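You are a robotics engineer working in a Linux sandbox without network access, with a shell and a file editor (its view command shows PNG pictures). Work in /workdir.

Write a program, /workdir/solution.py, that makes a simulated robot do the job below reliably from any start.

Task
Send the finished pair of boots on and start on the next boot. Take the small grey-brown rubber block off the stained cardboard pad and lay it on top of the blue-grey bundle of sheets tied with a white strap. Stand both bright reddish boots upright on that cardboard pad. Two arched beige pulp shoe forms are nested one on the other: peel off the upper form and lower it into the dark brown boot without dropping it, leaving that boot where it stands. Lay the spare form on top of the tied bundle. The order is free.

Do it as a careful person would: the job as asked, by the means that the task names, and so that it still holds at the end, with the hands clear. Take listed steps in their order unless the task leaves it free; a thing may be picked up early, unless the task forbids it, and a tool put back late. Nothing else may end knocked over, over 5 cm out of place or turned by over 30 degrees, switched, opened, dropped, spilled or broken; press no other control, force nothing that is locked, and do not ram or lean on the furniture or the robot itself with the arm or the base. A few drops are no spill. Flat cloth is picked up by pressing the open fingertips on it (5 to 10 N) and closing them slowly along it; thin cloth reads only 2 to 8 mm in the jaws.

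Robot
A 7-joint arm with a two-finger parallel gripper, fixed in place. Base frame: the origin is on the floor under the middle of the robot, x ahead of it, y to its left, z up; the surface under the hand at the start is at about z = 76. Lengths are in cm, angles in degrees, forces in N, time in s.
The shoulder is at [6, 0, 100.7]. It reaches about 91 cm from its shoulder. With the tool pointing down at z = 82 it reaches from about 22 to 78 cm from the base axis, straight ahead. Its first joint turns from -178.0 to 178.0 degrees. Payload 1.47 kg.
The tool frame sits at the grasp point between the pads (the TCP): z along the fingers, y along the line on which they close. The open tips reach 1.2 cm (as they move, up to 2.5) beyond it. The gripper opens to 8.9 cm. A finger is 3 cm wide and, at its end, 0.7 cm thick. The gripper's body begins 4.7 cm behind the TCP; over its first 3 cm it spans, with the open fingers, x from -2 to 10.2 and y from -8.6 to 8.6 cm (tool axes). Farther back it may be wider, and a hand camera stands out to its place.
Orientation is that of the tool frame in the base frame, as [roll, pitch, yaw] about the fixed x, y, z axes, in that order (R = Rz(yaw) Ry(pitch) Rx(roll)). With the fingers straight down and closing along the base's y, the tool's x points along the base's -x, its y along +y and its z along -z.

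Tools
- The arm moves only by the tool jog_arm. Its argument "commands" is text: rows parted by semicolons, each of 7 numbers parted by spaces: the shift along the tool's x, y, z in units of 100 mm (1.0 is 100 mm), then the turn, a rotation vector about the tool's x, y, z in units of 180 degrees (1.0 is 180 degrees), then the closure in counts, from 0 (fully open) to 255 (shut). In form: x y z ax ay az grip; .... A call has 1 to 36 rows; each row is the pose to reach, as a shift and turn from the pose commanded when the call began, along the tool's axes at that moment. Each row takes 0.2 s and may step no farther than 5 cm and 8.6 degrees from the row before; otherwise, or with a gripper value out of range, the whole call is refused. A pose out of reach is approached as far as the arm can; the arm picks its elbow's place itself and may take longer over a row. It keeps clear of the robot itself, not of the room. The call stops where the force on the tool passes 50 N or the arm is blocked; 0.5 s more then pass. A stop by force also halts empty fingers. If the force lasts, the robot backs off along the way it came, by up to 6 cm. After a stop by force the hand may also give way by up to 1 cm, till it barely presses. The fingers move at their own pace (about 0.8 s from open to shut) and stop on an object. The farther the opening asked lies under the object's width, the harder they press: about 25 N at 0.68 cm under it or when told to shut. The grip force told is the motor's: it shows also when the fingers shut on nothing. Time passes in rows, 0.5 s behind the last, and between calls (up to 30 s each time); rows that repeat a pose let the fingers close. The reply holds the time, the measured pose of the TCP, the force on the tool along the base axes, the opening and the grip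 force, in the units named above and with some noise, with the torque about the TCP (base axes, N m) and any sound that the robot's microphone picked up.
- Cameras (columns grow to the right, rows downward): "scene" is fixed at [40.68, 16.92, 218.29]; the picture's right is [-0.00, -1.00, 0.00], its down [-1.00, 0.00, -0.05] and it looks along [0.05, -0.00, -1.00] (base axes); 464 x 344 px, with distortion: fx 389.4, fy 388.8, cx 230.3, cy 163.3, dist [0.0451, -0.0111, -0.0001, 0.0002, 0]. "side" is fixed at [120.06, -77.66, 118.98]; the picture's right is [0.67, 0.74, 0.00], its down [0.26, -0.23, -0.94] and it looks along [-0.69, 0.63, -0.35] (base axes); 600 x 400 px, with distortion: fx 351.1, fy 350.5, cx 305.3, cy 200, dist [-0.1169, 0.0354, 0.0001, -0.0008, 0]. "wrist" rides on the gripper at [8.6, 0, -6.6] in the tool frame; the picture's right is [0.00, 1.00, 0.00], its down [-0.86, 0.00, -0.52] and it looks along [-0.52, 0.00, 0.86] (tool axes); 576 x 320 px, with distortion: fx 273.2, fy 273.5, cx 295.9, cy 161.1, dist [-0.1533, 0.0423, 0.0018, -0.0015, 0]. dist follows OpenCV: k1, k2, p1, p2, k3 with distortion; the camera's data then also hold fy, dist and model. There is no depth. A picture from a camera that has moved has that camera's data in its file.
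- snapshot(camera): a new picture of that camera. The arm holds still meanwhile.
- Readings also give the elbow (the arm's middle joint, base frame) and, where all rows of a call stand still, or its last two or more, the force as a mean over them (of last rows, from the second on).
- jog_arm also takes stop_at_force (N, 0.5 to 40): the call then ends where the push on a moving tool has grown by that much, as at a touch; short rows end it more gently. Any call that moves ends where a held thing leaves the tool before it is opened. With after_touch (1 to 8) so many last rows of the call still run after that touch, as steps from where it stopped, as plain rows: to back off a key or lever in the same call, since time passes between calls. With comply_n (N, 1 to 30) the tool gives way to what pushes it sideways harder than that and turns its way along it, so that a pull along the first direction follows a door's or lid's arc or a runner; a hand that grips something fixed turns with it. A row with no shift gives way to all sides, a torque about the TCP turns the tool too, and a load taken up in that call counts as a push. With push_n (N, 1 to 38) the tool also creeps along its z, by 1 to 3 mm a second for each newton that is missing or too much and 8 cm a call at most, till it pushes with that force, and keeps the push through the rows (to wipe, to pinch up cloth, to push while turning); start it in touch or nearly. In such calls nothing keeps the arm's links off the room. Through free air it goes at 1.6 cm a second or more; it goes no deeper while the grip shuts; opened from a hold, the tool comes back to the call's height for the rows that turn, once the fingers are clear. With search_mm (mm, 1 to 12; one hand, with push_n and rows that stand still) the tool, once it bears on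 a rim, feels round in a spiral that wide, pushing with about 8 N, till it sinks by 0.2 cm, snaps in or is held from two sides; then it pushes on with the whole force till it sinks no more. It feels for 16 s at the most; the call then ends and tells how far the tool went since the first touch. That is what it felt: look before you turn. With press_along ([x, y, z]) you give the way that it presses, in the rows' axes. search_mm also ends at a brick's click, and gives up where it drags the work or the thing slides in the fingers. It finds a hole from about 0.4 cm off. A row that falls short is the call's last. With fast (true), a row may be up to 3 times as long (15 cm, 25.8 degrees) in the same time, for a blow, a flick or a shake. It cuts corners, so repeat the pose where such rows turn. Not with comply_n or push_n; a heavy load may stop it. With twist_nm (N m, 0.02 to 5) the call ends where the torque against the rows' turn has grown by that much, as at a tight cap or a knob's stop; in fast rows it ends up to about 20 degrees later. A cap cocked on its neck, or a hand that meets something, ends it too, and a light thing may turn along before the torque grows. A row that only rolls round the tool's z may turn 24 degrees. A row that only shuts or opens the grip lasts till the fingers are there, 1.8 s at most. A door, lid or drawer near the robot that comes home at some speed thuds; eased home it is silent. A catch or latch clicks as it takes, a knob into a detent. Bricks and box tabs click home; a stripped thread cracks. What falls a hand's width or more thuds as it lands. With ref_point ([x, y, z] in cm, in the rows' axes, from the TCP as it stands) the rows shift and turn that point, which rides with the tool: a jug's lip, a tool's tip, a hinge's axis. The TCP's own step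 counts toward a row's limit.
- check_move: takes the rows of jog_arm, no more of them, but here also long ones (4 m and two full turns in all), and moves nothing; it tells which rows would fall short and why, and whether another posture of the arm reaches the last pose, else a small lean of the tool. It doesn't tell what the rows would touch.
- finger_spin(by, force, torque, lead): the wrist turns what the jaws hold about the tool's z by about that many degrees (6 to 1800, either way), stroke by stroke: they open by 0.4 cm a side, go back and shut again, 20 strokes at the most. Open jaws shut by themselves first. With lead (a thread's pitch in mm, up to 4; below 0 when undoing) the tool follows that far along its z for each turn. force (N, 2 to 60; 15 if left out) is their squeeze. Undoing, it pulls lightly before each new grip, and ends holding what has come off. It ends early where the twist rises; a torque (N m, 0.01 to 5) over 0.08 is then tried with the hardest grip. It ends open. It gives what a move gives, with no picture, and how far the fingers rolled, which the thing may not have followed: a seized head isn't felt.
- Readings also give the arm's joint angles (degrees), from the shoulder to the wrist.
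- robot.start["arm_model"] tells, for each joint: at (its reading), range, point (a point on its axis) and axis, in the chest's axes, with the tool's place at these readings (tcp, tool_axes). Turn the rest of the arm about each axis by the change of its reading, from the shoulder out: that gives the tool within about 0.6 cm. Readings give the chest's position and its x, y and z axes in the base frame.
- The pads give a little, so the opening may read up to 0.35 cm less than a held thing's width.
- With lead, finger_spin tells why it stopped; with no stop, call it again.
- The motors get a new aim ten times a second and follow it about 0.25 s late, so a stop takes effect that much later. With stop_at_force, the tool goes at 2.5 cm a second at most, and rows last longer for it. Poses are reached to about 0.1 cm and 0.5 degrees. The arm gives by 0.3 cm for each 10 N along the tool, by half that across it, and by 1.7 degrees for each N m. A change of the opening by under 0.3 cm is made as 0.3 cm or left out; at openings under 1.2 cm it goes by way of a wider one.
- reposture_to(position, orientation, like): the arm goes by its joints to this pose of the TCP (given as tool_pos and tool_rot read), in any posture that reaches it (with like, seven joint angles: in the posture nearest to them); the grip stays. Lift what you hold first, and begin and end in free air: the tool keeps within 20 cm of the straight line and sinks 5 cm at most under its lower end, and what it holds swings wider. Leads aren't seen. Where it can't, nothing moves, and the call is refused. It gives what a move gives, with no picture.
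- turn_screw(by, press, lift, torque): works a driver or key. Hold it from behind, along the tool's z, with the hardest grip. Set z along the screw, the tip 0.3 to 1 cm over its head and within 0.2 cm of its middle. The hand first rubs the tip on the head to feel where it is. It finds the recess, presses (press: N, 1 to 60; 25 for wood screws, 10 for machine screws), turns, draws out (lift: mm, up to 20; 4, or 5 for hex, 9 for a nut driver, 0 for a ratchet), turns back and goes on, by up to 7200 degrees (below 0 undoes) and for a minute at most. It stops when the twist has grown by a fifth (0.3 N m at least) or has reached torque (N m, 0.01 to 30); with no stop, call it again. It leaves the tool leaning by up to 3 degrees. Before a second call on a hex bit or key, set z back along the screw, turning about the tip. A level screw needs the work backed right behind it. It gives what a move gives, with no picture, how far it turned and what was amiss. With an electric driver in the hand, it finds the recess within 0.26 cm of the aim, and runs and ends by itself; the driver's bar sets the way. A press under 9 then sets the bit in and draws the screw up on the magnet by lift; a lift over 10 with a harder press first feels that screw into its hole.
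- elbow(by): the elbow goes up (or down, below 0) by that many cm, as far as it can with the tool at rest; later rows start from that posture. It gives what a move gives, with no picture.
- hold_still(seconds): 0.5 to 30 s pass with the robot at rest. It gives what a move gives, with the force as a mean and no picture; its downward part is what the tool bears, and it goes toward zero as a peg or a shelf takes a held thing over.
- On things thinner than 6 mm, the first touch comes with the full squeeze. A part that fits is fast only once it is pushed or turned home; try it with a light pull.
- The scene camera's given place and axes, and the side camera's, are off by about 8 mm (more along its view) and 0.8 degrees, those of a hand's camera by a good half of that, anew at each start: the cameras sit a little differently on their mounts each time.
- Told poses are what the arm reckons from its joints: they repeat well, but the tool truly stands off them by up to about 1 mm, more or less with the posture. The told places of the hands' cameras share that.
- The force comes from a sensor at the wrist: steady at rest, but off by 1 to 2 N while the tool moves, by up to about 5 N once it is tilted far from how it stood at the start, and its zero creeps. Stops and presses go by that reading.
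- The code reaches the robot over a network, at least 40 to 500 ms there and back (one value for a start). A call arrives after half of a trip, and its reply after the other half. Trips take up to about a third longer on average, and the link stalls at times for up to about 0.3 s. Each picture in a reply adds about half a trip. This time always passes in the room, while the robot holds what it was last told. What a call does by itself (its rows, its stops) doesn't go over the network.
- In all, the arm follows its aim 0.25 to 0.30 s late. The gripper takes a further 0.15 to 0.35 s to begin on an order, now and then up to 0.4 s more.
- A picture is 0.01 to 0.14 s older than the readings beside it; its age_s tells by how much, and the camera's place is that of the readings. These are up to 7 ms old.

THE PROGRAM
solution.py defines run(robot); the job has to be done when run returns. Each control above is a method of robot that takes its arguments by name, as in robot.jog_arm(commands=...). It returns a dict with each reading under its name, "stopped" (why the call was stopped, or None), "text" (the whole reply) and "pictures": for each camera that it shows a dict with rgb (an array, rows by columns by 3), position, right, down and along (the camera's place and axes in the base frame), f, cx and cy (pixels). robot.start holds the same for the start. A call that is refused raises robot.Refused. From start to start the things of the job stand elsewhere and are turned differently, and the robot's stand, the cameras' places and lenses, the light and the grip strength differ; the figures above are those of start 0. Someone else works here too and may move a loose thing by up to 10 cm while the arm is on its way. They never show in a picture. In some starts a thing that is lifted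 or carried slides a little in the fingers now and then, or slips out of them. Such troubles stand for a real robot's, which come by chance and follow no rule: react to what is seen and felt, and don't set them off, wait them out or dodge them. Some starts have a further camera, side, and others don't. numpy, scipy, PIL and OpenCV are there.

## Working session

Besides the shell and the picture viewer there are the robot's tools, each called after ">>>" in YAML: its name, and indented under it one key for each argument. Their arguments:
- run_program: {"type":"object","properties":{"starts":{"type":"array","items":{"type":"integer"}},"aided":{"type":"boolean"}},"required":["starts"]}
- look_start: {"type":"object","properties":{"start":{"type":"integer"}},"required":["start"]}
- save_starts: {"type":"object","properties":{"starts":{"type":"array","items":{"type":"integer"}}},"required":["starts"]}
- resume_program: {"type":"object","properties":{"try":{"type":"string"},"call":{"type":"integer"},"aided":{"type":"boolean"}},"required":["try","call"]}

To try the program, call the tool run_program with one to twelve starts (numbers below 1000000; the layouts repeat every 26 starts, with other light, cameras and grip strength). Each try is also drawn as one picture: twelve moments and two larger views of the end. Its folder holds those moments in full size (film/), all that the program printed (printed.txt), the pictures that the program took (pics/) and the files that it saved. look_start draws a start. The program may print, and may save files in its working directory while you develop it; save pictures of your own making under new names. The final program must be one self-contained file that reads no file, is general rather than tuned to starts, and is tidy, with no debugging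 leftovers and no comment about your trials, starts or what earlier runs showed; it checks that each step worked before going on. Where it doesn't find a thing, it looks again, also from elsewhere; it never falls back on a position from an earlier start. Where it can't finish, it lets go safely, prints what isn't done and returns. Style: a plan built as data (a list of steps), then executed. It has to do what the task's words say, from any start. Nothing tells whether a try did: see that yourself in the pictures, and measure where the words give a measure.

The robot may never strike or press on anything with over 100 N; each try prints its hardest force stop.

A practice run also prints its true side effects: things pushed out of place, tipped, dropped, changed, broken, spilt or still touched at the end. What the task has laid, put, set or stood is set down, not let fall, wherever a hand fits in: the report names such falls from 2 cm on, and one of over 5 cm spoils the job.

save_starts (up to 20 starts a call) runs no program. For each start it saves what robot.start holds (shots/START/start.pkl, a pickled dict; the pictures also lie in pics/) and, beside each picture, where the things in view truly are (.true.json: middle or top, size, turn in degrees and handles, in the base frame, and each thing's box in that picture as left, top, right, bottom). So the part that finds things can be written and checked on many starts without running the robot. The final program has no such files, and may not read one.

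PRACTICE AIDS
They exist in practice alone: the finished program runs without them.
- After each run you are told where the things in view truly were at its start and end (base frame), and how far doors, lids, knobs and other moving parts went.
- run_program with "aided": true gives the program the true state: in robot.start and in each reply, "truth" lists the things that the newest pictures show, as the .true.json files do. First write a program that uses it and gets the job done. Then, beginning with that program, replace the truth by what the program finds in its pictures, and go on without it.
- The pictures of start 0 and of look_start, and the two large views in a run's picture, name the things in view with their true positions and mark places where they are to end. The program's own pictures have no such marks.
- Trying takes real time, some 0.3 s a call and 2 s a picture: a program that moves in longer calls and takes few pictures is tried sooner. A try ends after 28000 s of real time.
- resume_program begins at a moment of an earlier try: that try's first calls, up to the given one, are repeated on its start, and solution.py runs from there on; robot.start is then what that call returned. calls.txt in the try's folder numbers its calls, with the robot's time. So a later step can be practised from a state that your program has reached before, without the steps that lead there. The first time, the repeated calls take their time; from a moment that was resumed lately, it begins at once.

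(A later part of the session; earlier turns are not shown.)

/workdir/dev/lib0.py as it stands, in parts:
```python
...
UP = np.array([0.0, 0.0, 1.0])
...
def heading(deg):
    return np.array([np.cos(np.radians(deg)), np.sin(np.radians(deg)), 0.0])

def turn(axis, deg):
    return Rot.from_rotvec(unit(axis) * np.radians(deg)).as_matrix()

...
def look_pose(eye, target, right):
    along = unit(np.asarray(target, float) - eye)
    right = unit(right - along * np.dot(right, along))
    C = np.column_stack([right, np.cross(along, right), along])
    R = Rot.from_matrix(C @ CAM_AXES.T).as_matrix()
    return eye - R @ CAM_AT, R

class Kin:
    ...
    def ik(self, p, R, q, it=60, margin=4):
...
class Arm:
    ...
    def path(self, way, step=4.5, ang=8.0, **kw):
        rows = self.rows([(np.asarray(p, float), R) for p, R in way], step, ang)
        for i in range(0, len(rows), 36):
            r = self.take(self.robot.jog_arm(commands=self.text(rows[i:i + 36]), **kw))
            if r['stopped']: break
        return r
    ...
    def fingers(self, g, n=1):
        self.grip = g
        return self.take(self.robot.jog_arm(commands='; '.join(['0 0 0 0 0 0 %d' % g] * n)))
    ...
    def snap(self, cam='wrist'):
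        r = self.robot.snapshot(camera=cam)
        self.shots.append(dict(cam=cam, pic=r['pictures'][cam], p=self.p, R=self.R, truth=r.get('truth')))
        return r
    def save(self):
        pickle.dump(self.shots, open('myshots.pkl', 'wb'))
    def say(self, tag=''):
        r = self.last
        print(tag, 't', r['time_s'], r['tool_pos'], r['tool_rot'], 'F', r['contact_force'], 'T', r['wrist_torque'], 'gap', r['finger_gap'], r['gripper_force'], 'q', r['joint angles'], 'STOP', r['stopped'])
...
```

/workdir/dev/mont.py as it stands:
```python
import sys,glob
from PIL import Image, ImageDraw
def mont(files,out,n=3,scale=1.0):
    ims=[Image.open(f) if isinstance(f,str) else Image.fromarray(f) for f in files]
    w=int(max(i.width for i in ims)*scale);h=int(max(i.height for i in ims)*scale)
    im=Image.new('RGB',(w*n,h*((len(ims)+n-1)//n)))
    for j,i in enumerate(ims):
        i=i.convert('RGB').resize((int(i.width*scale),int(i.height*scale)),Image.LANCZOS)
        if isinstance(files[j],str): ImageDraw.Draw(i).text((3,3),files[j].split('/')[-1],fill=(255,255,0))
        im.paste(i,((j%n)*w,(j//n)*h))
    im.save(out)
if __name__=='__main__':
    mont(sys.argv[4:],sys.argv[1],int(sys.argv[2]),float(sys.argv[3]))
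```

>>> run_program:
  starts: [3]
  aided: true

```text
start 3: the program ran to its end; ended at 44 s after 44 calls; force stops 0; side effects: none; picture: runs/004_start3/film.png
truly, at the start (base frame, cm): crepe rubber block middle [70.0, 7.0, 77.0], turned -90.0 degrees; tied sheet bundle top [46.3, 60.5, 81.5], turned 86.0 degrees; reddish right boot middle [48.4, -11.3, 85.8], turned -23.0 degrees; stained cardboard pad middle [75.0, -5.0, 75.7], turned -90.0 degrees; reddish left boot middle [50.5, -1.9, 85.9], turned -16.0 degrees; pulp shoe form middle [45.7, -26.1, 81.3], turned 10.0 degrees; dark right boot middle [47.9, 16.1, 85.8], turned 10.0 degrees; pulp shoe form middle [45.7, -26.1, 80.9], turned 10.0 degrees
truly, at the end (base frame, cm): crepe rubber block middle [70.0, 7.0, 77.0], turned -90.0 degrees; tied sheet bundle top [46.3, 60.5, 81.5], turned 86.0 degrees; reddish right boot middle [48.4, -11.3, 85.8], turned -23.0 degrees; stained cardboard pad middle [75.0, -5.0, 75.7], turned -90.0 degrees; reddish left boot middle [50.5, -1.9, 85.9], turned -16.0 degrees; pulp shoe form middle [45.7, -26.1, 81.3], turned 10.0 degrees; dark right boot middle [47.9, 16.1, 85.8], turned 10.0 degrees; pulp shoe form middle [45.7, -26.1, 80.9], turned 10.0 degrees
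, 0.0] gap 8.88 0.1 q [-16.2, -9.5, -2.4, 120.2, 4.9, 56.1, 159.4] STOP None
(230, 60, 38)[ 67.2 -22.1 102.1] t 14.1 [67.23, -21.98, 102.15] [179.9, -1.4, -129.9] F [0.2, 0.1, 0.1] T [-0.02, 0.04, 0.0] gap 8.88 0.0 q [-18.5, 42.0, -1.7, 47.6, -0.1, 90.9, 110.1] STOP None
(270, 65, 36)[ 74.  -21.4 101.2] t 16.5 [69.55, -21.78, 101.81] [-179.3, -3.0, -116.0] F [0.3, 0.1, 0.1] T [-0.02, 0.04, 0.0] gap 8.88 0.0 q [-17.6, 52.6, -0.6, 30.0, -2.6, 97.1, 97.7] STOP None
(310, 80, 34)[ 74.2 -14.2 100.2] t 20.1 [74.14, -14.15, 100.24] [-179.7, -21.0, -49.8] F [0.1, 0.0, -0.2] T [-0.01, -0.01, 0.01] gap 8.88 0.1 q [-11.2, 33.2, 5.1, 71.1, -19.1, 61.2, 49.6] STOP None
(340, 85, 34)[ 62.4 -13.4  99.2] t 24.2 [62.39, -13.45, 99.2] [-169.4, -47.3, -25.9] F [0.0, 0.0, 0.0] T [0.06, 0.01, 0.01] gap 8.88 0.0 q [-97.3, 13.5, 77.8, 128.6, -71.7, 2.9, 66.0] STOP None
(270, 85, 40)[ 63.3 -12.7 106.7] t 27.9 [63.35, -12.74, 106.67] [-159.0, -24.1, -100.6] F [0.4, -0.1, -0.3] T [0.0, 0.03, -0.01] gap 8.88 0.2 q [-118.3, -16.9, 105.6, 103.2, -8.8, 50.7, 91.5] STOP None
(220, 75, 30)[ 73.  -14.9  96.3] t 30.9 [71.03, -14.4, 98.3] [-175.1, -16.5, -132.2] F [0.2, 0.2, 0.0] T [-0.06, 0.02, 0.01] gap 8.88 0.1 q [-175.8, -63.7, 127.9, 24.5, 28.6, 102.7, 112.8] STOP None
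(180, 65, 28)[ 70.  -14.   93.9] t 34.1 [69.97, -13.98, 93.93] [179.7, -6.2, -179.7] F [-0.1, 0.0, 0.3] T [-0.02, -0.01, 0.0] gap 8.88 0.1 q [-167.5, -66.5, 103.7, 44.3, 61.0, 103.1, 148.5] STOP None
(170, 60, 40)[ 62.6 -12.  103.9] t 36.4 [62.62, -12.01, 103.84] [-179.8, -1.1, 170.1] F [-0.1, 0.3, 0.0] T [-0.05, -0.01, 0.0] gap 8.88 0.1 q [-144.3, -54.3, 89.0, 72.7, 54.9, 101.7, 149.0] STOP None
60 t 37.7 [62.62, -12.0, 103.84] [-179.8, -1.1, 169.8] F [-0.2, 0.0, 0.1] T [-0.01, -0.02, 0.0] gap 6.8 0.1 q [-144.3, -54.3, 88.9, 72.7, 54.9, 101.7, 149.3] STOP None
120 t 39.3 [62.62, -12.0, 103.85] [-179.8, -1.1, 169.8] F [-0.1, 0.1, 0.1] T [-0.02, -0.02, 0.0] gap 4.67 0.0 q [-144.3, -54.3, 88.9, 72.7, 54.9, 101.7, 149.3] STOP None
180 t 40.6 [62.62, -12.0, 103.85] [-179.8, -1.1, 169.8] F [0.2, 0.3, -0.2] T [-0.05, 0.02, 0.0] gap 2.59 0.0 q [-144.3, -54.3, 88.9, 72.7, 54.9, 101.7, 149.3] STOP None
255 t 42.0 [62.62, -12.0, 103.85] [-179.8, -1.1, 169.8] F [0.2, 0.4, 0.1] T [-0.06, 0.03, 0.0] gap 0.0 22.5 q [-144.3, -54.3, 88.9, 72.7, 54.9, 101.7, 149.3] STOP None
0 t 43.9 [62.62, -12.0, 103.85] [-179.8, -1.1, 169.8] F [0.0, 0.3, 0.1] T [-0.05, 0.0, 0.0] gap 8.88 0.1 q [-144.3, -54.3, 88.9, 72.7, 54.9, 101.7, 149.3] STOP None
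```

```bash
cd /workdir; cp runs/004_start3/myshots.pkl data/cal3.pkl; cat > dev/cam.py <<'E'
import numpy as np, cv2, pickle
from scipy.spatial.transform import Rotation as Rot
class Cam:
    def __init__(s,pic,corr=None):
        s.rgb=pic['rgb']; s.o=np.array(pic['position'],float)
        s.C=Rot.from_matrix(np.column_stack([pic['right'],pic['down'],pic['along']])).as_matrix()
        if corr is not None:
            s.o=s.o+s.C@corr[:3]; s.C=s.C@Rot.from_rotvec(np.radians(corr[3:6])).as_matrix()
        s.K=np.array([[pic['f'],0,pic['cx']],[0,pic.get('fy',pic['f']),pic['cy']],[0,0,1]]); s.d=np.array(pic.get('dist',np.zeros(5)),float)
    def proj(s,P):
        c=(np.atleast_2d(P)-s.o)@s.C; z=np.maximum(c[:,2],1e-3); x=c[:,0]/z; y=c[:,1]/z
        k1,k2,p1,p2,k3=s.d; r=x*x+y*y; g=1+k1*r+k2*r*r
        return np.column_stack([s.K[0,0]*(x*g+2*p1*x*y+p2*(r+2*x*x))+s.K[0,2], s.K[1,1]*(y*g+p1*(r+2*y*y)+2*p2*x*y)+s.K[1,2]])
    def norm(s,uv):
        n=cv2.undistortPointsIter(np.asarray(uv,float).reshape(-1,1,2),s.K,s.d,None,None,(3,30,1e-6)).reshape(-1,2)
        return np.column_stack([n,np.ones(len(n))])
    def rays(s,uv):
        d=s.norm(uv)@s.C.T; return d/np.linalg.norm(d,axis=1)[:,None]
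    def plane(s,uv,z):
        d=s.rays(uv); return s.o+d*((z-s.o[2])/d[:,2])[:,None]
E
cat > dev/ba.py <<'E'
import sys; sys.path.insert(0,'dev')
from cam import *
from scipy.optimize import least_squares
def ba(S,verbose=True):
    sift=cv2.SIFT_create(contrastThreshold=0.02)
    F=[]
    for s in S:
        g=cv2.cvtColor(s['pic']['rgb'],cv2.COLOR_RGB2GRAY); m=np.full(g.shape,255,np.uint8); m[205:,90:215]=0; m[205:,375:500]=0
        k,d=sift.detectAndCompute(g,m); F.append((np.array([p.pt for p in k])-0.25,d))
    cams=[Cam(s['pic']) for s in S]
    M=[]
    bf=cv2.BFMatcher()
    for i in range(len(S)):
        for j in range(i):
            if np.linalg.norm(cams[i].o-cams[j].o)<3: continue
            for m,n in bf.knnMatch(F[i][1],F[j][1],k=2):
                if m.distance<0.7*n.distance: M.append((i,j,*cams[i].norm(F[i][0][m.queryIdx])[0],*cams[j].norm(F[j][0][m.trainIdx])[0]))
    M=np.array(M); I=M[:,0].astype(int); J=M[:,1].astype(int)
    def res(x):
        cs=[Cam(s['pic'],x) for s in S]; O=np.array([c.o for c in cs]); C=np.array([c.C for c in cs])
        a=np.einsum('nij,nj->ni',C[I],M[:,2:5]); b=np.einsum('nij,nj->ni',C[J],M[:,5:8]); t=O[J]-O[I]
        na=np.cross(t,a); nb=np.cross(t,b)
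        return 273*(na*b).sum(1)/np.sqrt((na**2).sum(1)+(nb**2).sum(1))
    x=np.zeros(6)
    for fs in (3,1,0.5):
        r=least_squares(res,x,loss='cauchy',f_scale=fs); x=r.x
    e=res(x); 
    if verbose: print(len(M),(abs(e)<1).sum(),np.median(abs(e)),np.median(abs(res(np.zeros(6)))),x.round(3), (0.4*np.sqrt(np.diag(np.linalg.inv(r.jac.T@r.jac)))).round(3))
    return x
if __name__=='__main__':
    A=[pickle.load(open(f,'rb')) for f in sys.argv[1:]]
    for S in A: ba(S)
    x=ba(sum(A,[]))
    for s in A[0][:4]:
        c=Cam(s['pic']); print(s['R'].T@(c.o-s['p']), (s['R'].T@c.C).round(4).T.tolist())
E
python3 dev/ba.py data/cal3.pkl data/form3.pkl
python3 - <<'E'
import sys; sys.path.insert(0,'/workdir/dev')
from mont import *; import pickle, numpy as np
S=pickle.load(open('/workdir/data/cal3.pkl','rb'))
ims=[(255*(s['pic']['rgb'][170:,60:520]/255.)**0.55).astype(np.uint8) for s in S[-5:]]
ims+=[(255*(np.array(Image.open(f'/workdir/shots/{i}/pics/000_wrist.png'))[170:,60:520,:3]/255.)**0.55).astype(np.uint8) for i in (1,)]
mont(ims,'/workdir/dev/m.png',2,2)
E
```

```text
6290 5102 0.26309510972675826 0.7149911669706008 [ 0.138 -0.347 -0.294  0.438 -0.332  0.447] [0.007 0.011 0.045 0.016 0.01  0.047]
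997 172 35.62882761110582 35.35663306951284 [ 0.305 -0.477 -0.656  0.08  -0.665  0.35 ] [0.039 0.033 0.146 0.06  0.083 0.049]
9792 5857 0.4541864531403482 1.6835038864092349 [ 0.137 -0.363 -0.244  0.405 -0.332  0.314] [0.008 0.009 0.013 0.014 0.011 0.012]
[ 8.64012647  0.06492024 -6.63      ] [[-0.0009, 1.0, -0.0007], [-0.8552, -0.0011, -0.5183], [-0.5183, 0.0001, 0.8552]]
[ 8.65705239  0.07685754 -6.61025241] [[-0.0007, 1.0, -0.0011], [-0.8561, -0.0012, -0.5168], [-0.5168, 0.0005, 0.8561]]
[ 8.67984187  0.03340386 -6.58973667] [[-0.0008, 1.0, -0.0017], [-0.8558, -0.0016, -0.5173], [-0.5173, 0.001, 0.8558]]
[ 8.66051961  0.06661421 -6.60114859] [[-0.0018, 1.0, 0.0001], [-0.8557, -0.0014, -0.5175], [-0.5175, -0.001, 0.8557]]
```

View /workdir/dev/m.png

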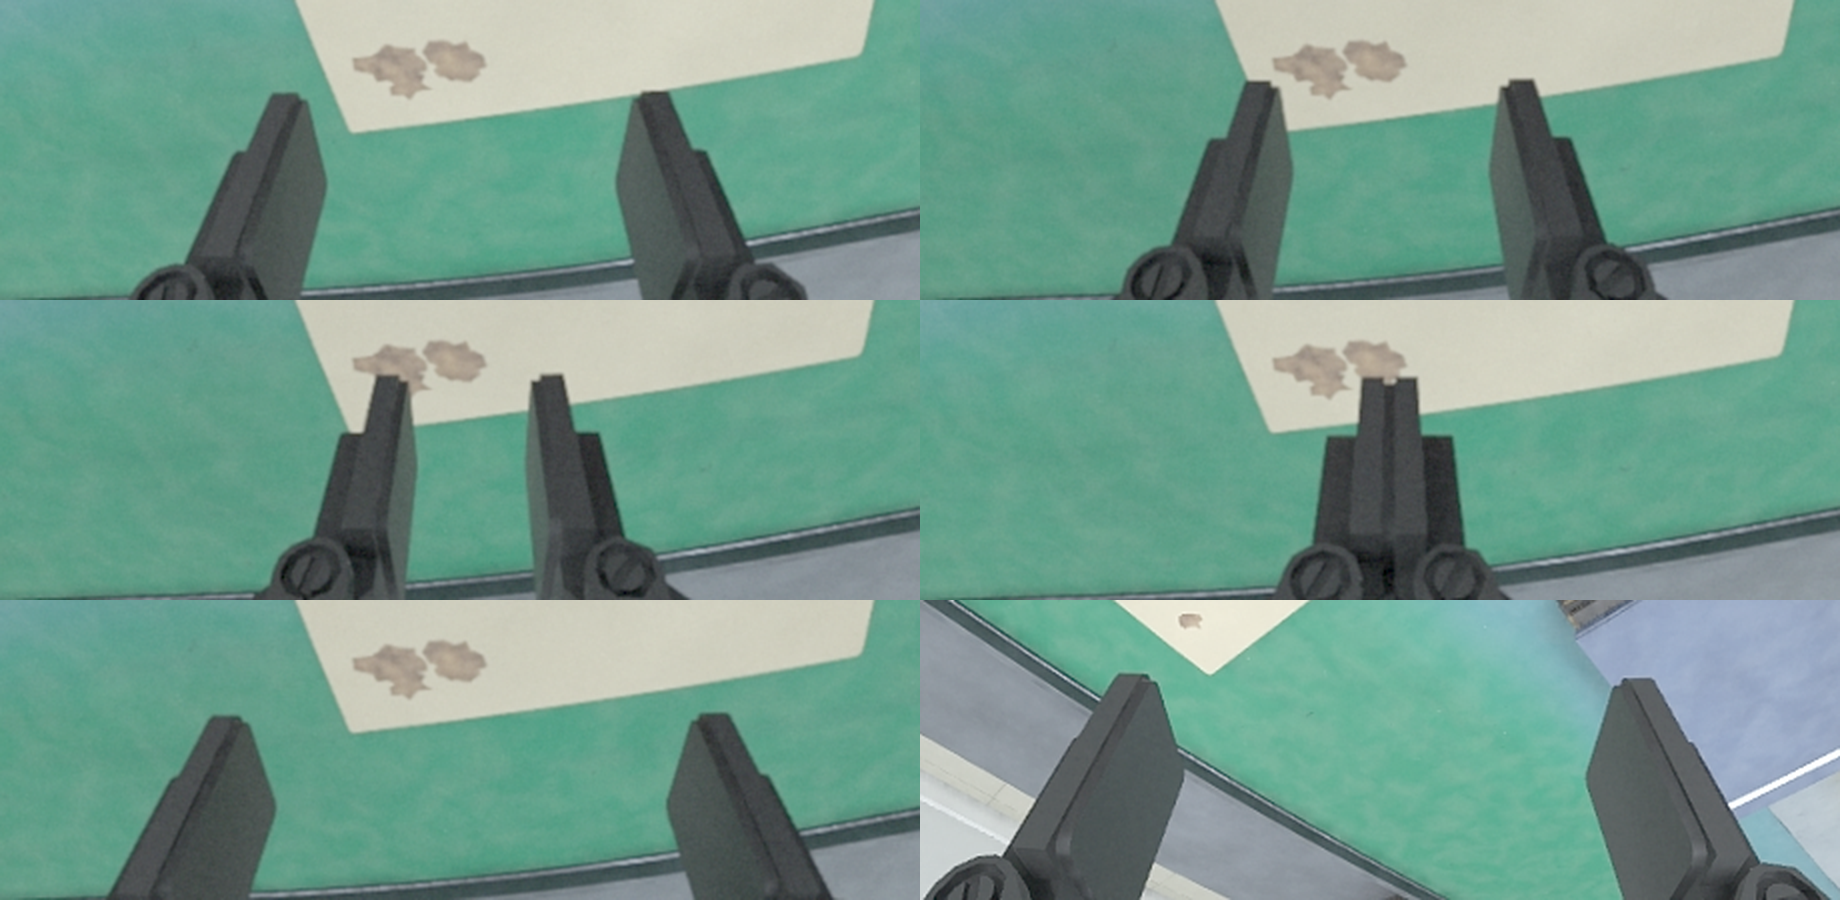

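```bash
cd /workdir; cat >> dev/lib0.py <<'E'

DOWN = np.diag([1.0, -1.0, -1.0])
SHOULDER = np.array([6.0, 0.0, 100.7])
def wrap(a): return (a + 180) % 360 - 180
def bearing(p): return np.degrees(np.arctan2(p[1] - SHOULDER[1], p[0] - SHOULDER[0]))
def split(p, R):
    x, y, z, w = Rot.from_matrix(R @ DOWN).as_quat()
    yaw = bearing(p) + wrap(2 * np.degrees(np.arctan2(z, w)) - bearing(p))
    return yaw, Rot.from_matrix(turn(UP, -yaw) @ R @ DOWN).as_rotvec()
def sweep(p0, R0, p1, R1, q7=None):
    y0, t0 = split(p0, R0); y1, t1 = split(p1, R1)
    if q7 is not None:
        ref = bearing(p0) - q7
        y0 = ref + wrap(y0 - ref)
    r0, r1 = np.hypot(*(p0 - SHOULDER)[:2]), np.hypot(*(p1 - SHOULDER)[:2])
    a0, a1 = bearing(p0), bearing(p1)
    L = np.linalg.norm([r1 - r0, p1[2] - p0[2], np.radians(a1 - a0) * max(r0, r1)])
    n = max(1, int(np.ceil(max(L / 4.4, np.hypot(y1 - y0, np.degrees(np.linalg.norm(t1 - t0))) / 7))))
    out = []
    for s in np.arange(1, n + 1) / n:
        p = SHOULDER + heading(a0 + s * (a1 - a0)) * (r0 + s * (r1 - r0)); p[2] = p0[2] + s * (p1[2] - p0[2])
        out.append((p, turn(UP, y0 + s * (y1 - y0)) @ Rot.from_rotvec(t0 + s * (t1 - t0)).as_matrix() @ DOWN))
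    return out
def go(a, p, R, **kw):
    return a.path(sweep(a.p, a.R, np.asarray(p, float), R, a.q[6]), **kw)
E
cat > dev/e3.py <<'E'
def run(robot):
    a = Arm(robot)
    a.snap()
    c = np.array([38.4,16.5,85.8]); yaw=43
    for az, el, d in [(150,60,34),(135,35,34),(90,35,34),(90,60,32),(45,45,34),(0,60,32),(0,35,33),(0,88,32),(-45,50,33),(-45,28,32),(-90,88,32),(-90,60,32),(-90,35,32),(-90,18,30),(-135,25,30),(-135,55,32),(-165,70,32),(-165,45,30)]:
        h = heading(yaw+az)
        eye = c + d*(h*np.cos(np.radians(el)) + UP*np.sin(np.radians(el)))
        p,R = look_pose(eye, c+[0,0,2], np.cross(h, UP))
        go(a,p,R); a.fingers(0,1); a.say(str((az,el,d))+str(np.round(p,1)))
        r=a.snap()
    c = np.array([72,-8,76.0])
    for az, el, d in [(0,100,40),(0,120,45),(-60,90,36),(60,90,36),(120,65,36),(-120,65,36)]:
        h = heading(az)
        eye = c + d*(h*np.cos(np.radians(el)) + UP*np.sin(np.radians(el)))
        eye[0]-=8
        p,R = look_pose(eye, c, np.cross(h, UP))
        go(a,p,R); a.fingers(0,1); a.say(str((az,el,d))+str(np.round(p,1)))
        r=a.snap()
    a.save()
E
cat dev/lib0.py dev/e3.py > solution.py
cat > dev/t.py <<'E'
import sys; sys.path.insert(0,'dev')
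from lib0 import *
s=pickle.load(open('shots/0/start.pkl','rb'))
k=Kin(s); q=np.array([20,0,0,90,0,90,-100.])
c = np.array([38.4,16.5,85.8]); yaw=43
for az, el, d in [(150,60,34),(135,35,34),(90,35,34),(90,60,32),(45,45,34),(0,60,32),(0,35,33),(0,88,32),(-45,50,33),(-45,28,32),(-90,88,32),(-90,60,32),(-90,35,32),(-90,18,30),(-135,25,30),(-135,55,32),(-165,70,32),(-165,45,30)]:
    h = heading(yaw+az)
    eye = c + d*(h*np.cos(np.radians(el)) + UP*np.sin(np.radians(el)))
    p,R = look_pose(eye, c+[0,0,2], np.cross(h, UP))
    q,e=k.ik(p,R,q); print(az,el,p.round(1),R[:,2].round(2),q.round(),round(e,2), split(p,R)[0]-bearing(p))
E
python3 dev/t.py
```

```text
150 60 [ 30.3  14.6 108.7] [ 0.01  0.   -1.  ] [  32.  -38.   -0.  131.   -0.   87. -162.] 0.02 161.94340943535644
135 35 [ 21.2  17.1 103.3] [ 0.45 -0.02 -0.89] [  34.  -73.   24.  158.    4.   75. -133.] 0.01 129.65113125376666
90 35 [ 26.7  29.1 103.3] [ 0.31 -0.33 -0.89] [ -4. -38.  58. 125.   5.  80. -86.] 0.03 78.40403582915587
90 60 [ 33.4  21.8 107. ] [ 0.01 -0.01 -1.  ] [   1.  -30.   29.  124.   13.   83. -108.] 0.03 94.44957764938238
45 45 [ 38.9  30.4 105.9] [-0.01 -0.28 -0.96] [-12.  10.  66.  95. -18.  95. -32.] 0.0 45.23014037971425
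0 60 [ 43.7  21.5 107. ] [-0.01 -0.01 -1.  ] [-32. -15.  54. 108.  12.  82. -24.] 0.02 13.35120850039047
0 35 [ 50.4  27.7 102.7] [-0.33 -0.31 -0.89] [ 10.  47.  54.  50. -34. 123.   6.] 0.01 11.056336999977475
0 88 [ 36.1  14.3 107.8] [ 0.35  0.33 -0.87] [-16. -57.  22. 146.  41.  69. -52.] 0.0 17.536738491118626
-45 50 [ 49.9  16.1 106.3] [-0.19  0.01 -0.98] [-44.  18.  73.  91. -11.  93.  32.] 0.02 -22.14583561173322
-45 28 [ 55.8  15.9 100.2] [-0.56  0.02 -0.83] [ -8.  55.  54.  44. -23. 125.  35.] 0.05 -19.691155467875888
-90 88 [ 36.2  18.8 107.8] [ 0.33 -0.35 -0.87] [-30. -56.  53. 127.  17.  78.  59.] 0.01 -78.95977821312557
-90 60 [ 43.4  11.2 107. ] [-0.01  0.01 -1.  ] [-40. -26.  45. 117.  19.  83.  46.] 0.03 -63.61252032997044
-90 35 [ 49.    5.1 102.2] [-0.31  0.33 -0.89] [-46.   9.  46. 101.  13.  92.  46.] 0.0 -53.792769662458156
-90 18 [50.5  3.5 96.4] [-0.48  0.51 -0.71] [-44.  30.  44.  92.  12.  97.  46.] 0.0 -51.49602864645979
-135 25 [37.8  0.2 98.5] [ 0.02  0.61 -0.79] [-65. -28.  35. 139.  45.  91.  45.] 0.01 -92.29050596672602
-135 55 [ 38.1   7.4 106.4] [ 0.    0.11 -0.99] [-60. -50.  44. 126.  38.  96.  66.] 0.0 -104.9884459535416
-165 70 [ 36.5  13.5 107.9] [-0.09 -0.14 -0.99] [-66. -61.  52. 115.  36. 109. 101.] 0.0 -145.80344725814666
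-165 45 [ 32.5   7.1 103.2] [ 0.15  0.24 -0.96] [-55. -67.  32. 146.  47.  98.  87.] 0.03 -136.99439371854612
```

>>> run_program:
  starts: [0]
  aided: true

```text
start 0: the program ran to its end; ended at 91 s after 73 calls; force stops 0; side effects: none; picture: runs/005_start0/film.png
truly, at the start (base frame, cm): crepe rubber block middle [77.9, -29.9, 77.0], turned 78.0 degrees; tied sheet bundle top [38.3, 59.0, 81.5], turned 107.0 degrees; reddish right boot middle [38.4, -26.3, 85.8], turned -23.0 degrees; stained cardboard pad middle [75.5, -17.1, 75.7], turned 78.0 degrees; reddish left boot middle [40.5, -16.9, 85.9], turned -16.0 degrees; pulp shoe form middle [35.7, -41.1, 81.3], turned 10.0 degrees; dark right boot middle [38.4, 16.5, 85.8], turned 43.0 degrees; pulp shoe form middle [35.7, -41.1, 80.9], turned 10.0 degrees
truly, at the end (base frame, cm): crepe rubber block middle [77.9, -29.9, 77.0], turned 78.0 degrees; tied sheet bundle top [38.3, 59.0, 81.5], turned 107.0 degrees; reddish right boot middle [38.4, -26.3, 85.8], turned -23.0 degrees; stained cardboard pad middle [75.5, -17.1, 75.7], turned 78.0 degrees; reddish left boot middle [40.5, -16.9, 85.9], turned -16.0 degrees; pulp shoe form middle [35.7, -41.1, 81.3], turned 10.0 degrees; dark right boot middle [38.4, 16.5, 85.8], turned 43.0 degrees; pulp shoe form middle [35.7, -41.1, 80.9], turned 10.0 degrees
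07. ] t 42.0 [43.4, 11.16, 106.97] [179.9, 1.0, -46.8] F [0.1, 0.0, 0.2] T [0.0, 0.0, -0.01] gap 8.87 0.1 q [37.2, -17.8, -17.8, 117.2, -4.5, 80.3, 67.8] STOP None
(-90, 35, 32)[ 49.    5.1 102.2] t 44.9 [48.93, 5.1, 102.17] [-179.9, 26.9, -47.0] F [-0.1, 0.0, -0.2] T [0.0, -0.03, 0.0] gap 8.87 0.0 q [28.6, 7.6, -34.6, 100.2, 21.5, 94.6, 38.1] STOP None
(-90, 18, 30)[50.5  3.5 96.4] t 47.4 [50.47, 3.48, 96.44] [179.8, 44.4, -47.4] F [0.1, -0.1, -0.2] T [0.02, -0.03, 0.01] gap 8.87 0.1 q [18.5, 27.7, -36.5, 89.8, 36.1, 108.7, 25.5] STOP None
(-135, 25, 30)[37.8  0.2 98.5] t 50.7 [37.9, 0.13, 98.47] [179.9, 37.7, -92.1] F [0.0, 0.0, -0.2] T [-0.01, 0.0, -0.01] gap 8.87 0.1 q [16.4, -28.4, -35.5, 141.7, 21.7, 72.3, 69.0] STOP None
(-135, 55, 32)[ 38.1   7.4 106.4] t 53.6 [38.01, 7.45, 106.34] [-179.7, 5.9, -91.9] F [0.1, -0.1, 0.0] T [0.01, 0.01, -0.01] gap 8.87 0.1 q [16.5, -31.0, -5.6, 130.1, 2.8, 79.1, 103.0] STOP None
(-165, 70, 32)[ 36.5  13.5 107.9] t 56.5 [36.56, 13.44, 107.95] [179.9, -9.7, -122.0] F [0.3, -0.1, -0.2] T [0.0, 0.04, 0.0] gap 8.87 0.0 q [11.8, -21.5, 12.5, 118.1, -0.9, 91.1, 145.2] STOP None
(-165, 45, 30)[ 32.5   7.1 103.2] t 59.2 [32.52, 7.08, 103.17] [179.7, 16.6, -121.8] F [0.3, 0.1, -0.1] T [-0.02, 0.07, 0.0] gap 8.87 0.2 q [12.0, -51.7, -5.6, 150.1, 9.0, 71.1, 127.7] STOP None
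(0, 100, 40)[ 56.9  -8.  104.6] t 65.1 [56.87, -8.07, 104.59] [179.6, -52.1, 0.2] F [0.1, -0.2, -0.1] T [0.04, 0.05, 0.01] gap 8.87 0.1 q [32.7, -22.6, -48.2, 144.8, -40.1, 0.6, 18.9] STOP None
(0, 120, 45)[ 44.6  -8.  104.6] t 67.7 [44.61, -8.0, 104.63] [-180.0, -68.9, 0.1] F [0.3, 0.0, 0.0] T [0.01, 0.06, -0.01] gap 8.87 0.1 q [-7.1, -36.8, -30.6, 172.4, -52.8, -27.5, 19.3] STOP None
(-60, 90, 36)[ 64.2  -4.6 101.7] t 71.9 [64.23, -4.67, 101.77] [-166.3, -36.9, -67.2] F [0.3, 0.0, -0.1] T [0.01, 0.06, -0.02] gap 8.87 0.1 q [-99.6, -24.3, 94.9, 117.4, -6.1, 32.1, 69.0] STOP None
(60, 90, 36)[ 64.2 -11.4 101.7] t 77.6 [64.2, -11.43, 101.65] [166.6, -37.0, 66.8] F [0.2, 0.0, -0.2] T [0.0, 0.04, 0.01] gap 8.87 0.1 q [-89.3, 56.2, 91.7, 105.0, -32.1, 51.1, -58.3] STOP None
(120, 65, 36)[ 62.2  -1.2 102.1] t 81.7 [62.2, -1.21, 102.08] [171.4, -0.2, 125.3] F [0.2, -0.1, 0.0] T [0.01, 0.04, -0.01] gap 8.87 0.0 q [-66.3, 47.5, 91.9, 93.3, -46.1, 80.7, -98.0] STOP None
(-120, 65, 36)[ 62.2 -14.8 102.1] t 90.8 [62.16, -14.73, 102.08] [-171.1, -0.1, -125.5] F [0.6, 0.1, 0.0] T [-0.02, 0.11, -0.01] gap 8.87 0.0 q [-48.9, 17.4, 41.5, 93.0, -16.8, 66.6, 121.7] STOP None
```

```bash
cd /workdir; cp runs/005_start0/myshots.pkl data/boot0.pkl; python3 dev/ba.py data/boot0.pkl | head -1; python3 - <<'E'
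import sys; sys.path.insert(0,'/workdir/dev')
from mont import *; import pickle, numpy as np
S=pickle.load(open('/workdir/data/boot0.pkl','rb'))
ims=[(255*(s['pic']['rgb'][:,130:460]/255.)**0.7).astype(np.uint8) for s in S[1:19]]
mont(ims,'/workdir/dev/m.png',6,1)
E
```

```text
4480 1593 17.171379375939456 17.560488856764 [ 0.023  0.079  0.057  0.048 -0.049 -0.364] [0.007 0.013 0.013 0.016 0.008 0.008]
```

View /workdir/dev/m.png

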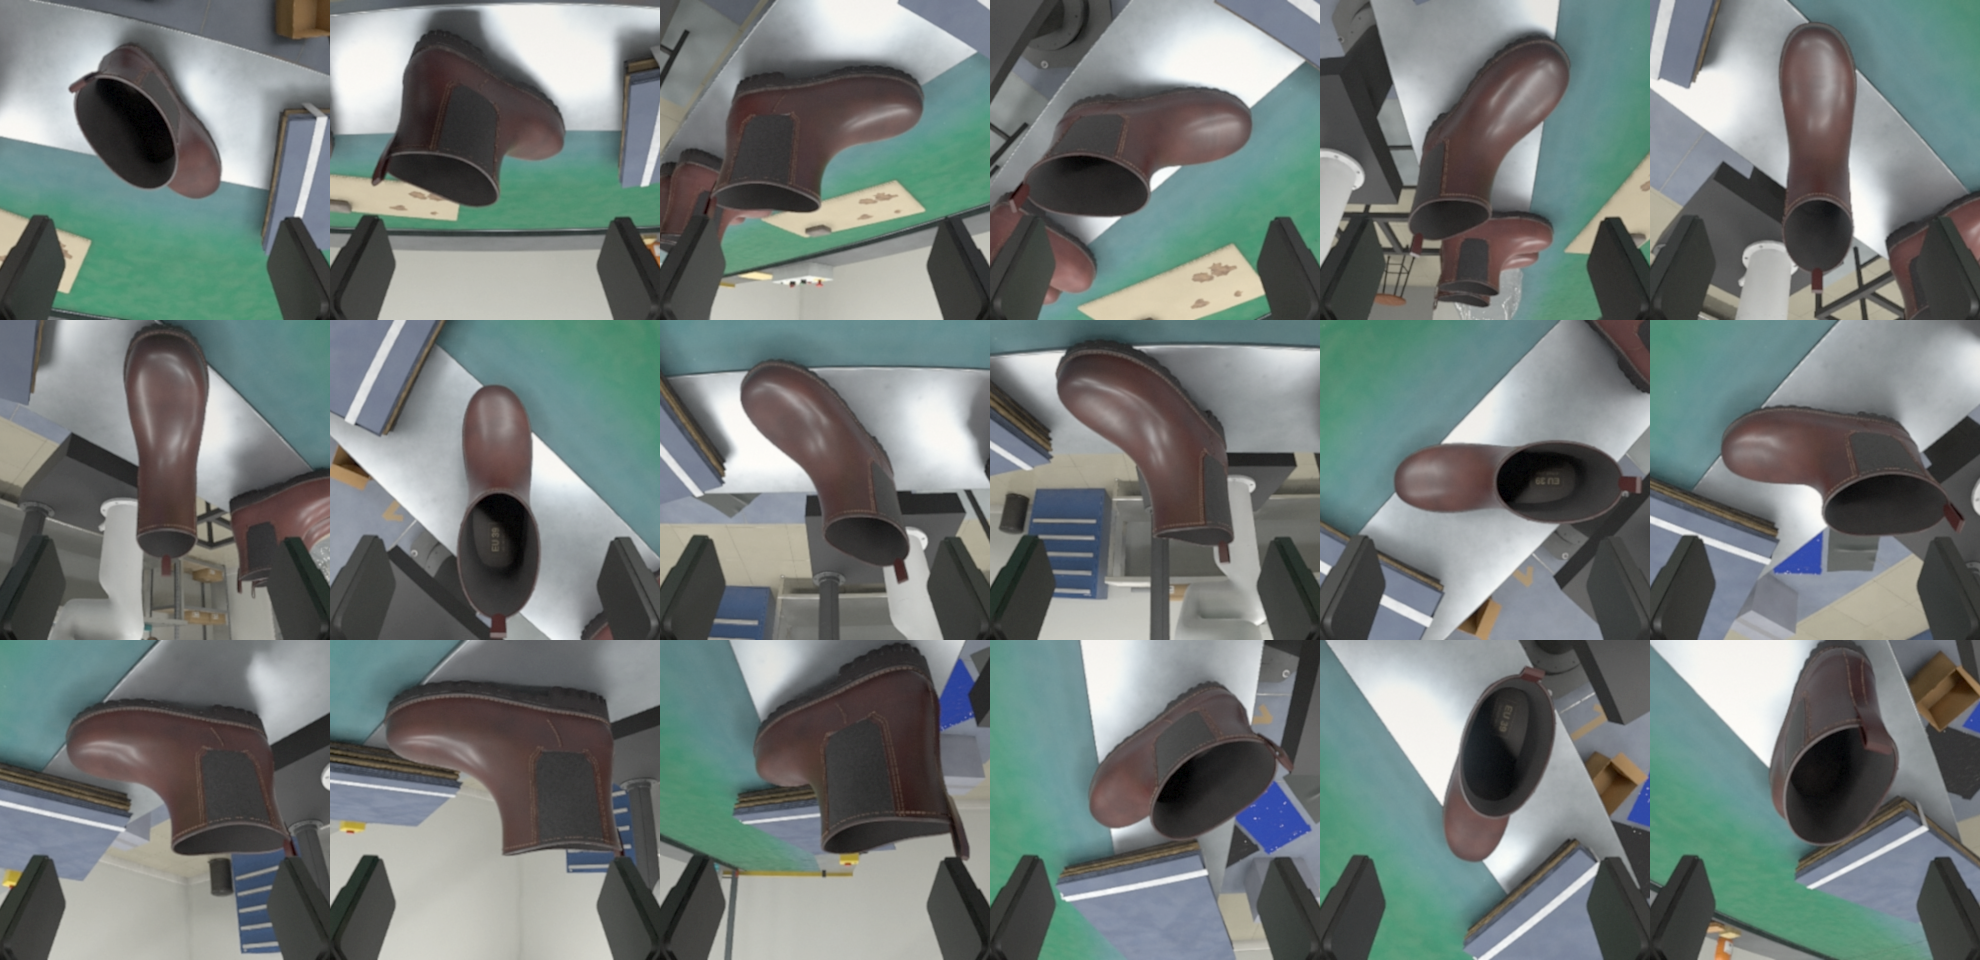

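```bash
cd /workdir; cat > dev/hull.py <<'E'
import sys; sys.path.insert(0,'dev')
from cam import *
from mont import mont
from scipy import ndimage as ni
from scipy.optimize import minimize
def Rz(d): return Rot.from_euler('z',d,degrees=True).as_matrix()
def carve(cams,masks,org,yaw,gx,gy,gz,miss=0):
    G=np.stack(np.meshgrid(gx,gy,gz,indexing='ij'),-1); P=G.reshape(-1,3)@Rz(yaw).T+org
    out=np.zeros(len(P),int)
    for c,m in zip(cams,masks):
        uv=np.round(c.proj(P)).astype(int); ok=(uv[:,0]>=0)&(uv[:,0]<576)&(uv[:,1]>=0)&(uv[:,1]<320)
        out[ok]+=~m[uv[ok,1],uv[ok,0]]
    return (out<=miss).reshape(G.shape[:3])
def view(V,gx,gy,gz,s=30):
    ims=[]
    for ax,(a,b) in ((1,(gx,gz)),(2,(gx,gy)),(0,(gy,gz))):
        t=V.sum(ax).T[::-1].astype(float); im=np.where(t>0,60+195*t/t.max(),0).astype(np.uint8)
        k=s*(a[1]-a[0]); im=cv2.cvtColor(cv2.resize(im,None,fx=k,fy=k,interpolation=cv2.INTER_NEAREST),cv2.COLOR_GRAY2RGB)
        for x in range(int(np.ceil(a[0])),int(a[-1])+1):
            if x%2==0: u=int((x-a[0])*s+k/2); cv2.line(im,(u,0),(u,2000),(0,120,0)); cv2.putText(im,str(x),(u+2,12),0,.4,(255,255,0))
        for y in range(int(np.ceil(b[0])),int(b[-1])+1):
            if y%2==0: v=int((b[-1]-y)*s+k/2); cv2.line(im,(0,v),(2000,v),(0,120,0)); cv2.putText(im,str(y),(2,v-2),0,.4,(255,255,0))
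        ims.append(im)
    return ims
S=pickle.load(open('data/boot0.pkl','rb'))[1:19]
bc=[Cam(s['pic'],np.array([0.023,0.079,0.057,0.048,-0.049,-0.364])) for s in S]
ms=[]
for c in bc:
    f=cv2.GaussianBlur(c.rgb.astype(np.float32),(0,0),.6); r,g,b=f.transpose(2,0,1)
    ms.append(ni.binary_fill_holes(ni.binary_closing(((r>1.15*g+3)&(g<1.25*b+5))|(f.max(2)<48),iterations=2)))
gx,gy,gz=np.arange(-15,15,.2),np.arange(-7,7,.2),np.arange(0,21,.2)
org=np.array([38.4,16.5,76.0])
V=carve(bc,ms,org,43,gx,gy,gz,1); ims=view(V,gx,gy,gz,25); np.savez('data/boothull',V=V,gx=gx,gy=gy,gz=gz)
for z in (0.6,2,3,4,5,6,7,8,9,10,11,12,14,16):
    s=V[:,:,int(round(z/.2))]; i,j=np.nonzero(s); print('z',z,'x',gx[i].min().round(1),gx[i].max().round(1),' '.join('%d:[%.1f %.1f]'%(x,gy[s[int((x+15)/.2+.5)]].min(),gy[s[int((x+15)/.2+.5)]].max()) for x in (-11,-8,-5,-2,1,4,7,10,12) if s[int((x+15)/.2+.5)].any()))
# rim
ridge=[]
for c in bc:
    g=np.log(c.rgb.astype(np.float32).mean(2)+10); t=g-cv2.morphologyEx(g,cv2.MORPH_OPEN,np.ones((5,5))); ridge.append(np.minimum(t,.5))
th=np.linspace(0,2*np.pi,80,endpoint=False)
def rim(x): return np.column_stack([x[0]+x[2]*np.cos(th),x[1]+x[3]*np.sin(th)+x[7]*np.sin(2*th)+x[8]*np.sin(3*th)+x[9]*np.cos(th),x[4]+x[5]*np.cos(th)+x[6]*np.cos(2*th)])
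x=np.array([-6.5,0,5.6,3.8,17,0,0,0,0,0])
for sg in (3,1.5,.7):
    B=[cv2.GaussianBlur(r,(0,0),sg) for r in ridge]
    f=lambda x:-sum(ni.map_coordinates(b,c.proj(rim(x)@Rz(43).T+org).T[::-1],order=1).mean() for c,b in zip(bc,B))
    x=minimize(f,x,method='L-BFGS-B',options=dict(eps=1e-2)).x; print(x.round(2),f(x))
S=pickle.load(open('data/form3.pkl','rb'))
fc=[Cam(s['pic'],np.array([0.137,-0.363,-0.244,0.405,-0.332,0.314])) for s in S]
ms=[]
for c in fc:
    f=cv2.GaussianBlur(c.rgb.astype(np.float32),(0,0),.6); r,g,b=f.transpose(2,0,1)
    ms.append(ni.binary_fill_holes(ni.binary_closing(((g>1.07*b)&(r>.95*g)&(r<1.35*g))|(f.max(2)<25),iterations=1)))
gx,gy,gz=np.arange(-10,10,.1),np.arange(-5,5,.1),np.arange(-1,12,.1)
V=carve(fc,ms,np.array([45.7,-26.1,76]),10,gx,gy,gz,0); ims+=view(V,gx,gy,gz,37.5); np.savez('data/formhull',V=V,gx=gx,gy=gy,gz=gz)
for z in (0.3,1,2,3,4,5,6,7,8,9,10):
    s=V[:,:,int(round((z+1)/.1))]; i,j=np.nonzero(s)
    if len(i): print('z',z,'x',gx[i].min().round(1),gx[i].max().round(1),' '.join('%d:[%.1f %.1f]'%(x,gy[s[int((x+10)/.1+.5)]].min(),gy[s[int((x+10)/.1+.5)]].max()) for x in (-7,-6,-5,-4,-2,0,2,4,6,7) if s[int((x+10)/.1+.5)].any()))
mont(ims,'dev/m.png',3,.8)
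E
python3 dev/hull.py
```

```text
z 0.6 x -13.0 12.6 -11:[-1.0 2.8] -8:[-3.8 3.8] -5:[-2.6 3.6] -2:[-1.6 2.4] 1:[-2.8 4.2] 4:[-3.8 4.8] 7:[-3.8 3.8] 10:[-3.0 2.8] 12:[-1.6 2.0]
z 2 x -13.0 12.8 -11:[-1.6 2.8] -8:[-3.0 4.0] -5:[-2.6 4.0] -2:[-2.0 2.4] 1:[-3.2 4.0] 4:[-4.2 3.6] 7:[-4.0 4.0] 10:[-3.0 3.2] 12:[-1.6 2.4]
z 3 x -13.0 12.8 -11:[-1.8 2.8] -8:[-3.2 4.0] -5:[-2.8 4.0] -2:[-1.8 2.2] 1:[-3.2 4.0] 4:[-4.2 4.2] 7:[-4.0 4.2] 10:[-3.2 3.4] 12:[-1.8 2.6]
z 4 x -13.0 12.6 -11:[-0.6 2.6] -8:[-3.4 4.2] -5:[-3.2 4.0] -2:[-1.8 1.4] 1:[-3.0 3.8] 4:[-4.2 4.2] 7:[-4.0 4.2] 10:[-3.2 3.6] 12:[-1.8 2.4]
z 5 x -13.0 12.2 -11:[-0.2 2.2] -8:[-3.4 4.2] -5:[-3.4 3.6] -2:[-1.8 1.2] 1:[-2.8 3.6] 4:[-4.2 4.2] 7:[-3.2 4.0] 10:[-3.0 3.4] 12:[-0.6 1.4]
z 6 x -13.0 11.0 -11:[0.0 2.2] -8:[-3.0 4.2] -5:[-3.6 3.6] -2:[-1.8 1.4] 1:[-2.8 3.6] 4:[-4.0 3.8] 7:[-3.2 3.6] 10:[-1.2 2.6]
z 7 x -12.6 10.4 -11:[-2.0 2.6] -8:[-3.4 4.6] -5:[-3.6 3.4] -2:[-1.8 1.4] 1:[-2.6 3.4] 4:[-3.4 3.0] 7:[-1.8 2.4] 10:[0.0 1.0]
z 8 x -12.6 8.6 -11:[-2.0 2.4] -8:[-3.2 4.6] -5:[-3.2 3.6] -2:[-1.8 1.4] 1:[-2.6 2.8] 4:[-1.4 1.6] 7:[-0.4 1.2]
z 9 x -12.6 5.0 -11:[-2.0 2.4] -8:[-3.4 4.4] -5:[-3.0 3.6] -2:[-2.0 1.8] 1:[-2.2 2.0] 4:[0.2 0.2]
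z 10 x -12.4 1.4 -11:[-2.2 2.0] -8:[-3.6 3.8] -5:[-3.0 3.6] -2:[-2.0 1.8] 1:[-1.6 0.2]
z 11 x -12.4 0.6 -11:[-2.0 1.8] -8:[-3.2 4.0] -5:[-2.8 3.8] -2:[-2.2 2.0]
z 12 x -12.4 -0.2 -11:[-2.2 2.2] -8:[-3.6 3.8] -5:[-2.8 3.6] -2:[-2.2 2.0]
z 14 x -12.6 -0.8 -11:[-2.0 2.4] -8:[-3.6 3.8] -5:[-3.4 3.4] -2:[-2.4 2.2]
z 16 x -13.0 -1.0 -11:[-2.6 2.4] -8:[-3.6 3.6] -5:[-3.4 3.2] -2:[-2.2 1.4]
[-6.830e+00 -1.300e-01  6.060e+00  3.900e+00  1.698e+01  8.000e-02
  3.400e-01 -2.000e-02  7.000e-02  1.000e-02] -1.2879092
[-6.830e+00 -1.300e-01  6.150e+00  3.860e+00  1.708e+01  1.500e-01
  3.500e-01 -1.000e-02 -2.000e-02 -0.000e+00] -1.8158287
[-6.840e+00 -1.400e-01  6.140e+00  3.850e+00  1.709e+01  1.600e-01
  3.500e-01 -1.000e-02 -2.000e-02 -0.000e+00] -2.4132311
z 0.3 x -3.2 7.7 -2:[-3.0 -1.2] 0:[-2.9 1.1] 2:[-2.8 2.8] 4:[-2.5 2.7] 6:[-2.0 2.6] 7:[-1.7 1.5]
z 1 x -4.1 7.5 -4:[-3.1 -3.0] -2:[-3.0 -0.2] 0:[-2.9 2.9] 2:[-2.8 2.9] 4:[-2.7 2.8] 6:[-2.3 2.5] 7:[-1.5 1.4]
z 2 x -4.9 7.3 -4:[-3.0 2.8] -2:[-2.9 2.7] 0:[-2.7 2.7] 2:[-2.7 2.7] 4:[-2.5 2.7] 6:[-2.4 2.2] 7:[-1.1 0.9]
z 3 x -5.4 7.0 -5:[-3.0 2.6] -4:[-2.8 2.7] -2:[-2.7 2.6] 0:[-2.5 2.6] 2:[-2.5 2.4] 4:[-2.4 2.3] 6:[-2.0 1.4] 7:[0.3 0.3]
z 4 x -6.0 5.7 -6:[-2.8 -2.8] -5:[-2.8 2.8] -4:[-2.7 2.5] -2:[-2.5 2.5] 0:[-2.4 2.1] 2:[-2.3 1.8] 4:[-2.2 1.5]
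z 5 x -6.5 3.0 -6:[-2.7 2.6] -5:[-2.6 2.4] -4:[-2.5 2.5] -2:[-2.4 1.8] 0:[-2.3 1.2] 2:[-0.8 -0.8]
z 6 x -6.9 -1.7 -6:[-2.6 2.6] -5:[-2.4 2.1] -4:[-2.3 1.7] -2:[-0.6 0.4]
z 7 x -7.4 -4.4 -7:[-2.3 2.4] -6:[-2.1 1.9] -5:[-1.1 0.7]
z 8 x -7.7 -6.1 -7:[-1.9 1.9]
z 9 x -8.0 -6.6 -7:[-0.9 -0.3]
```

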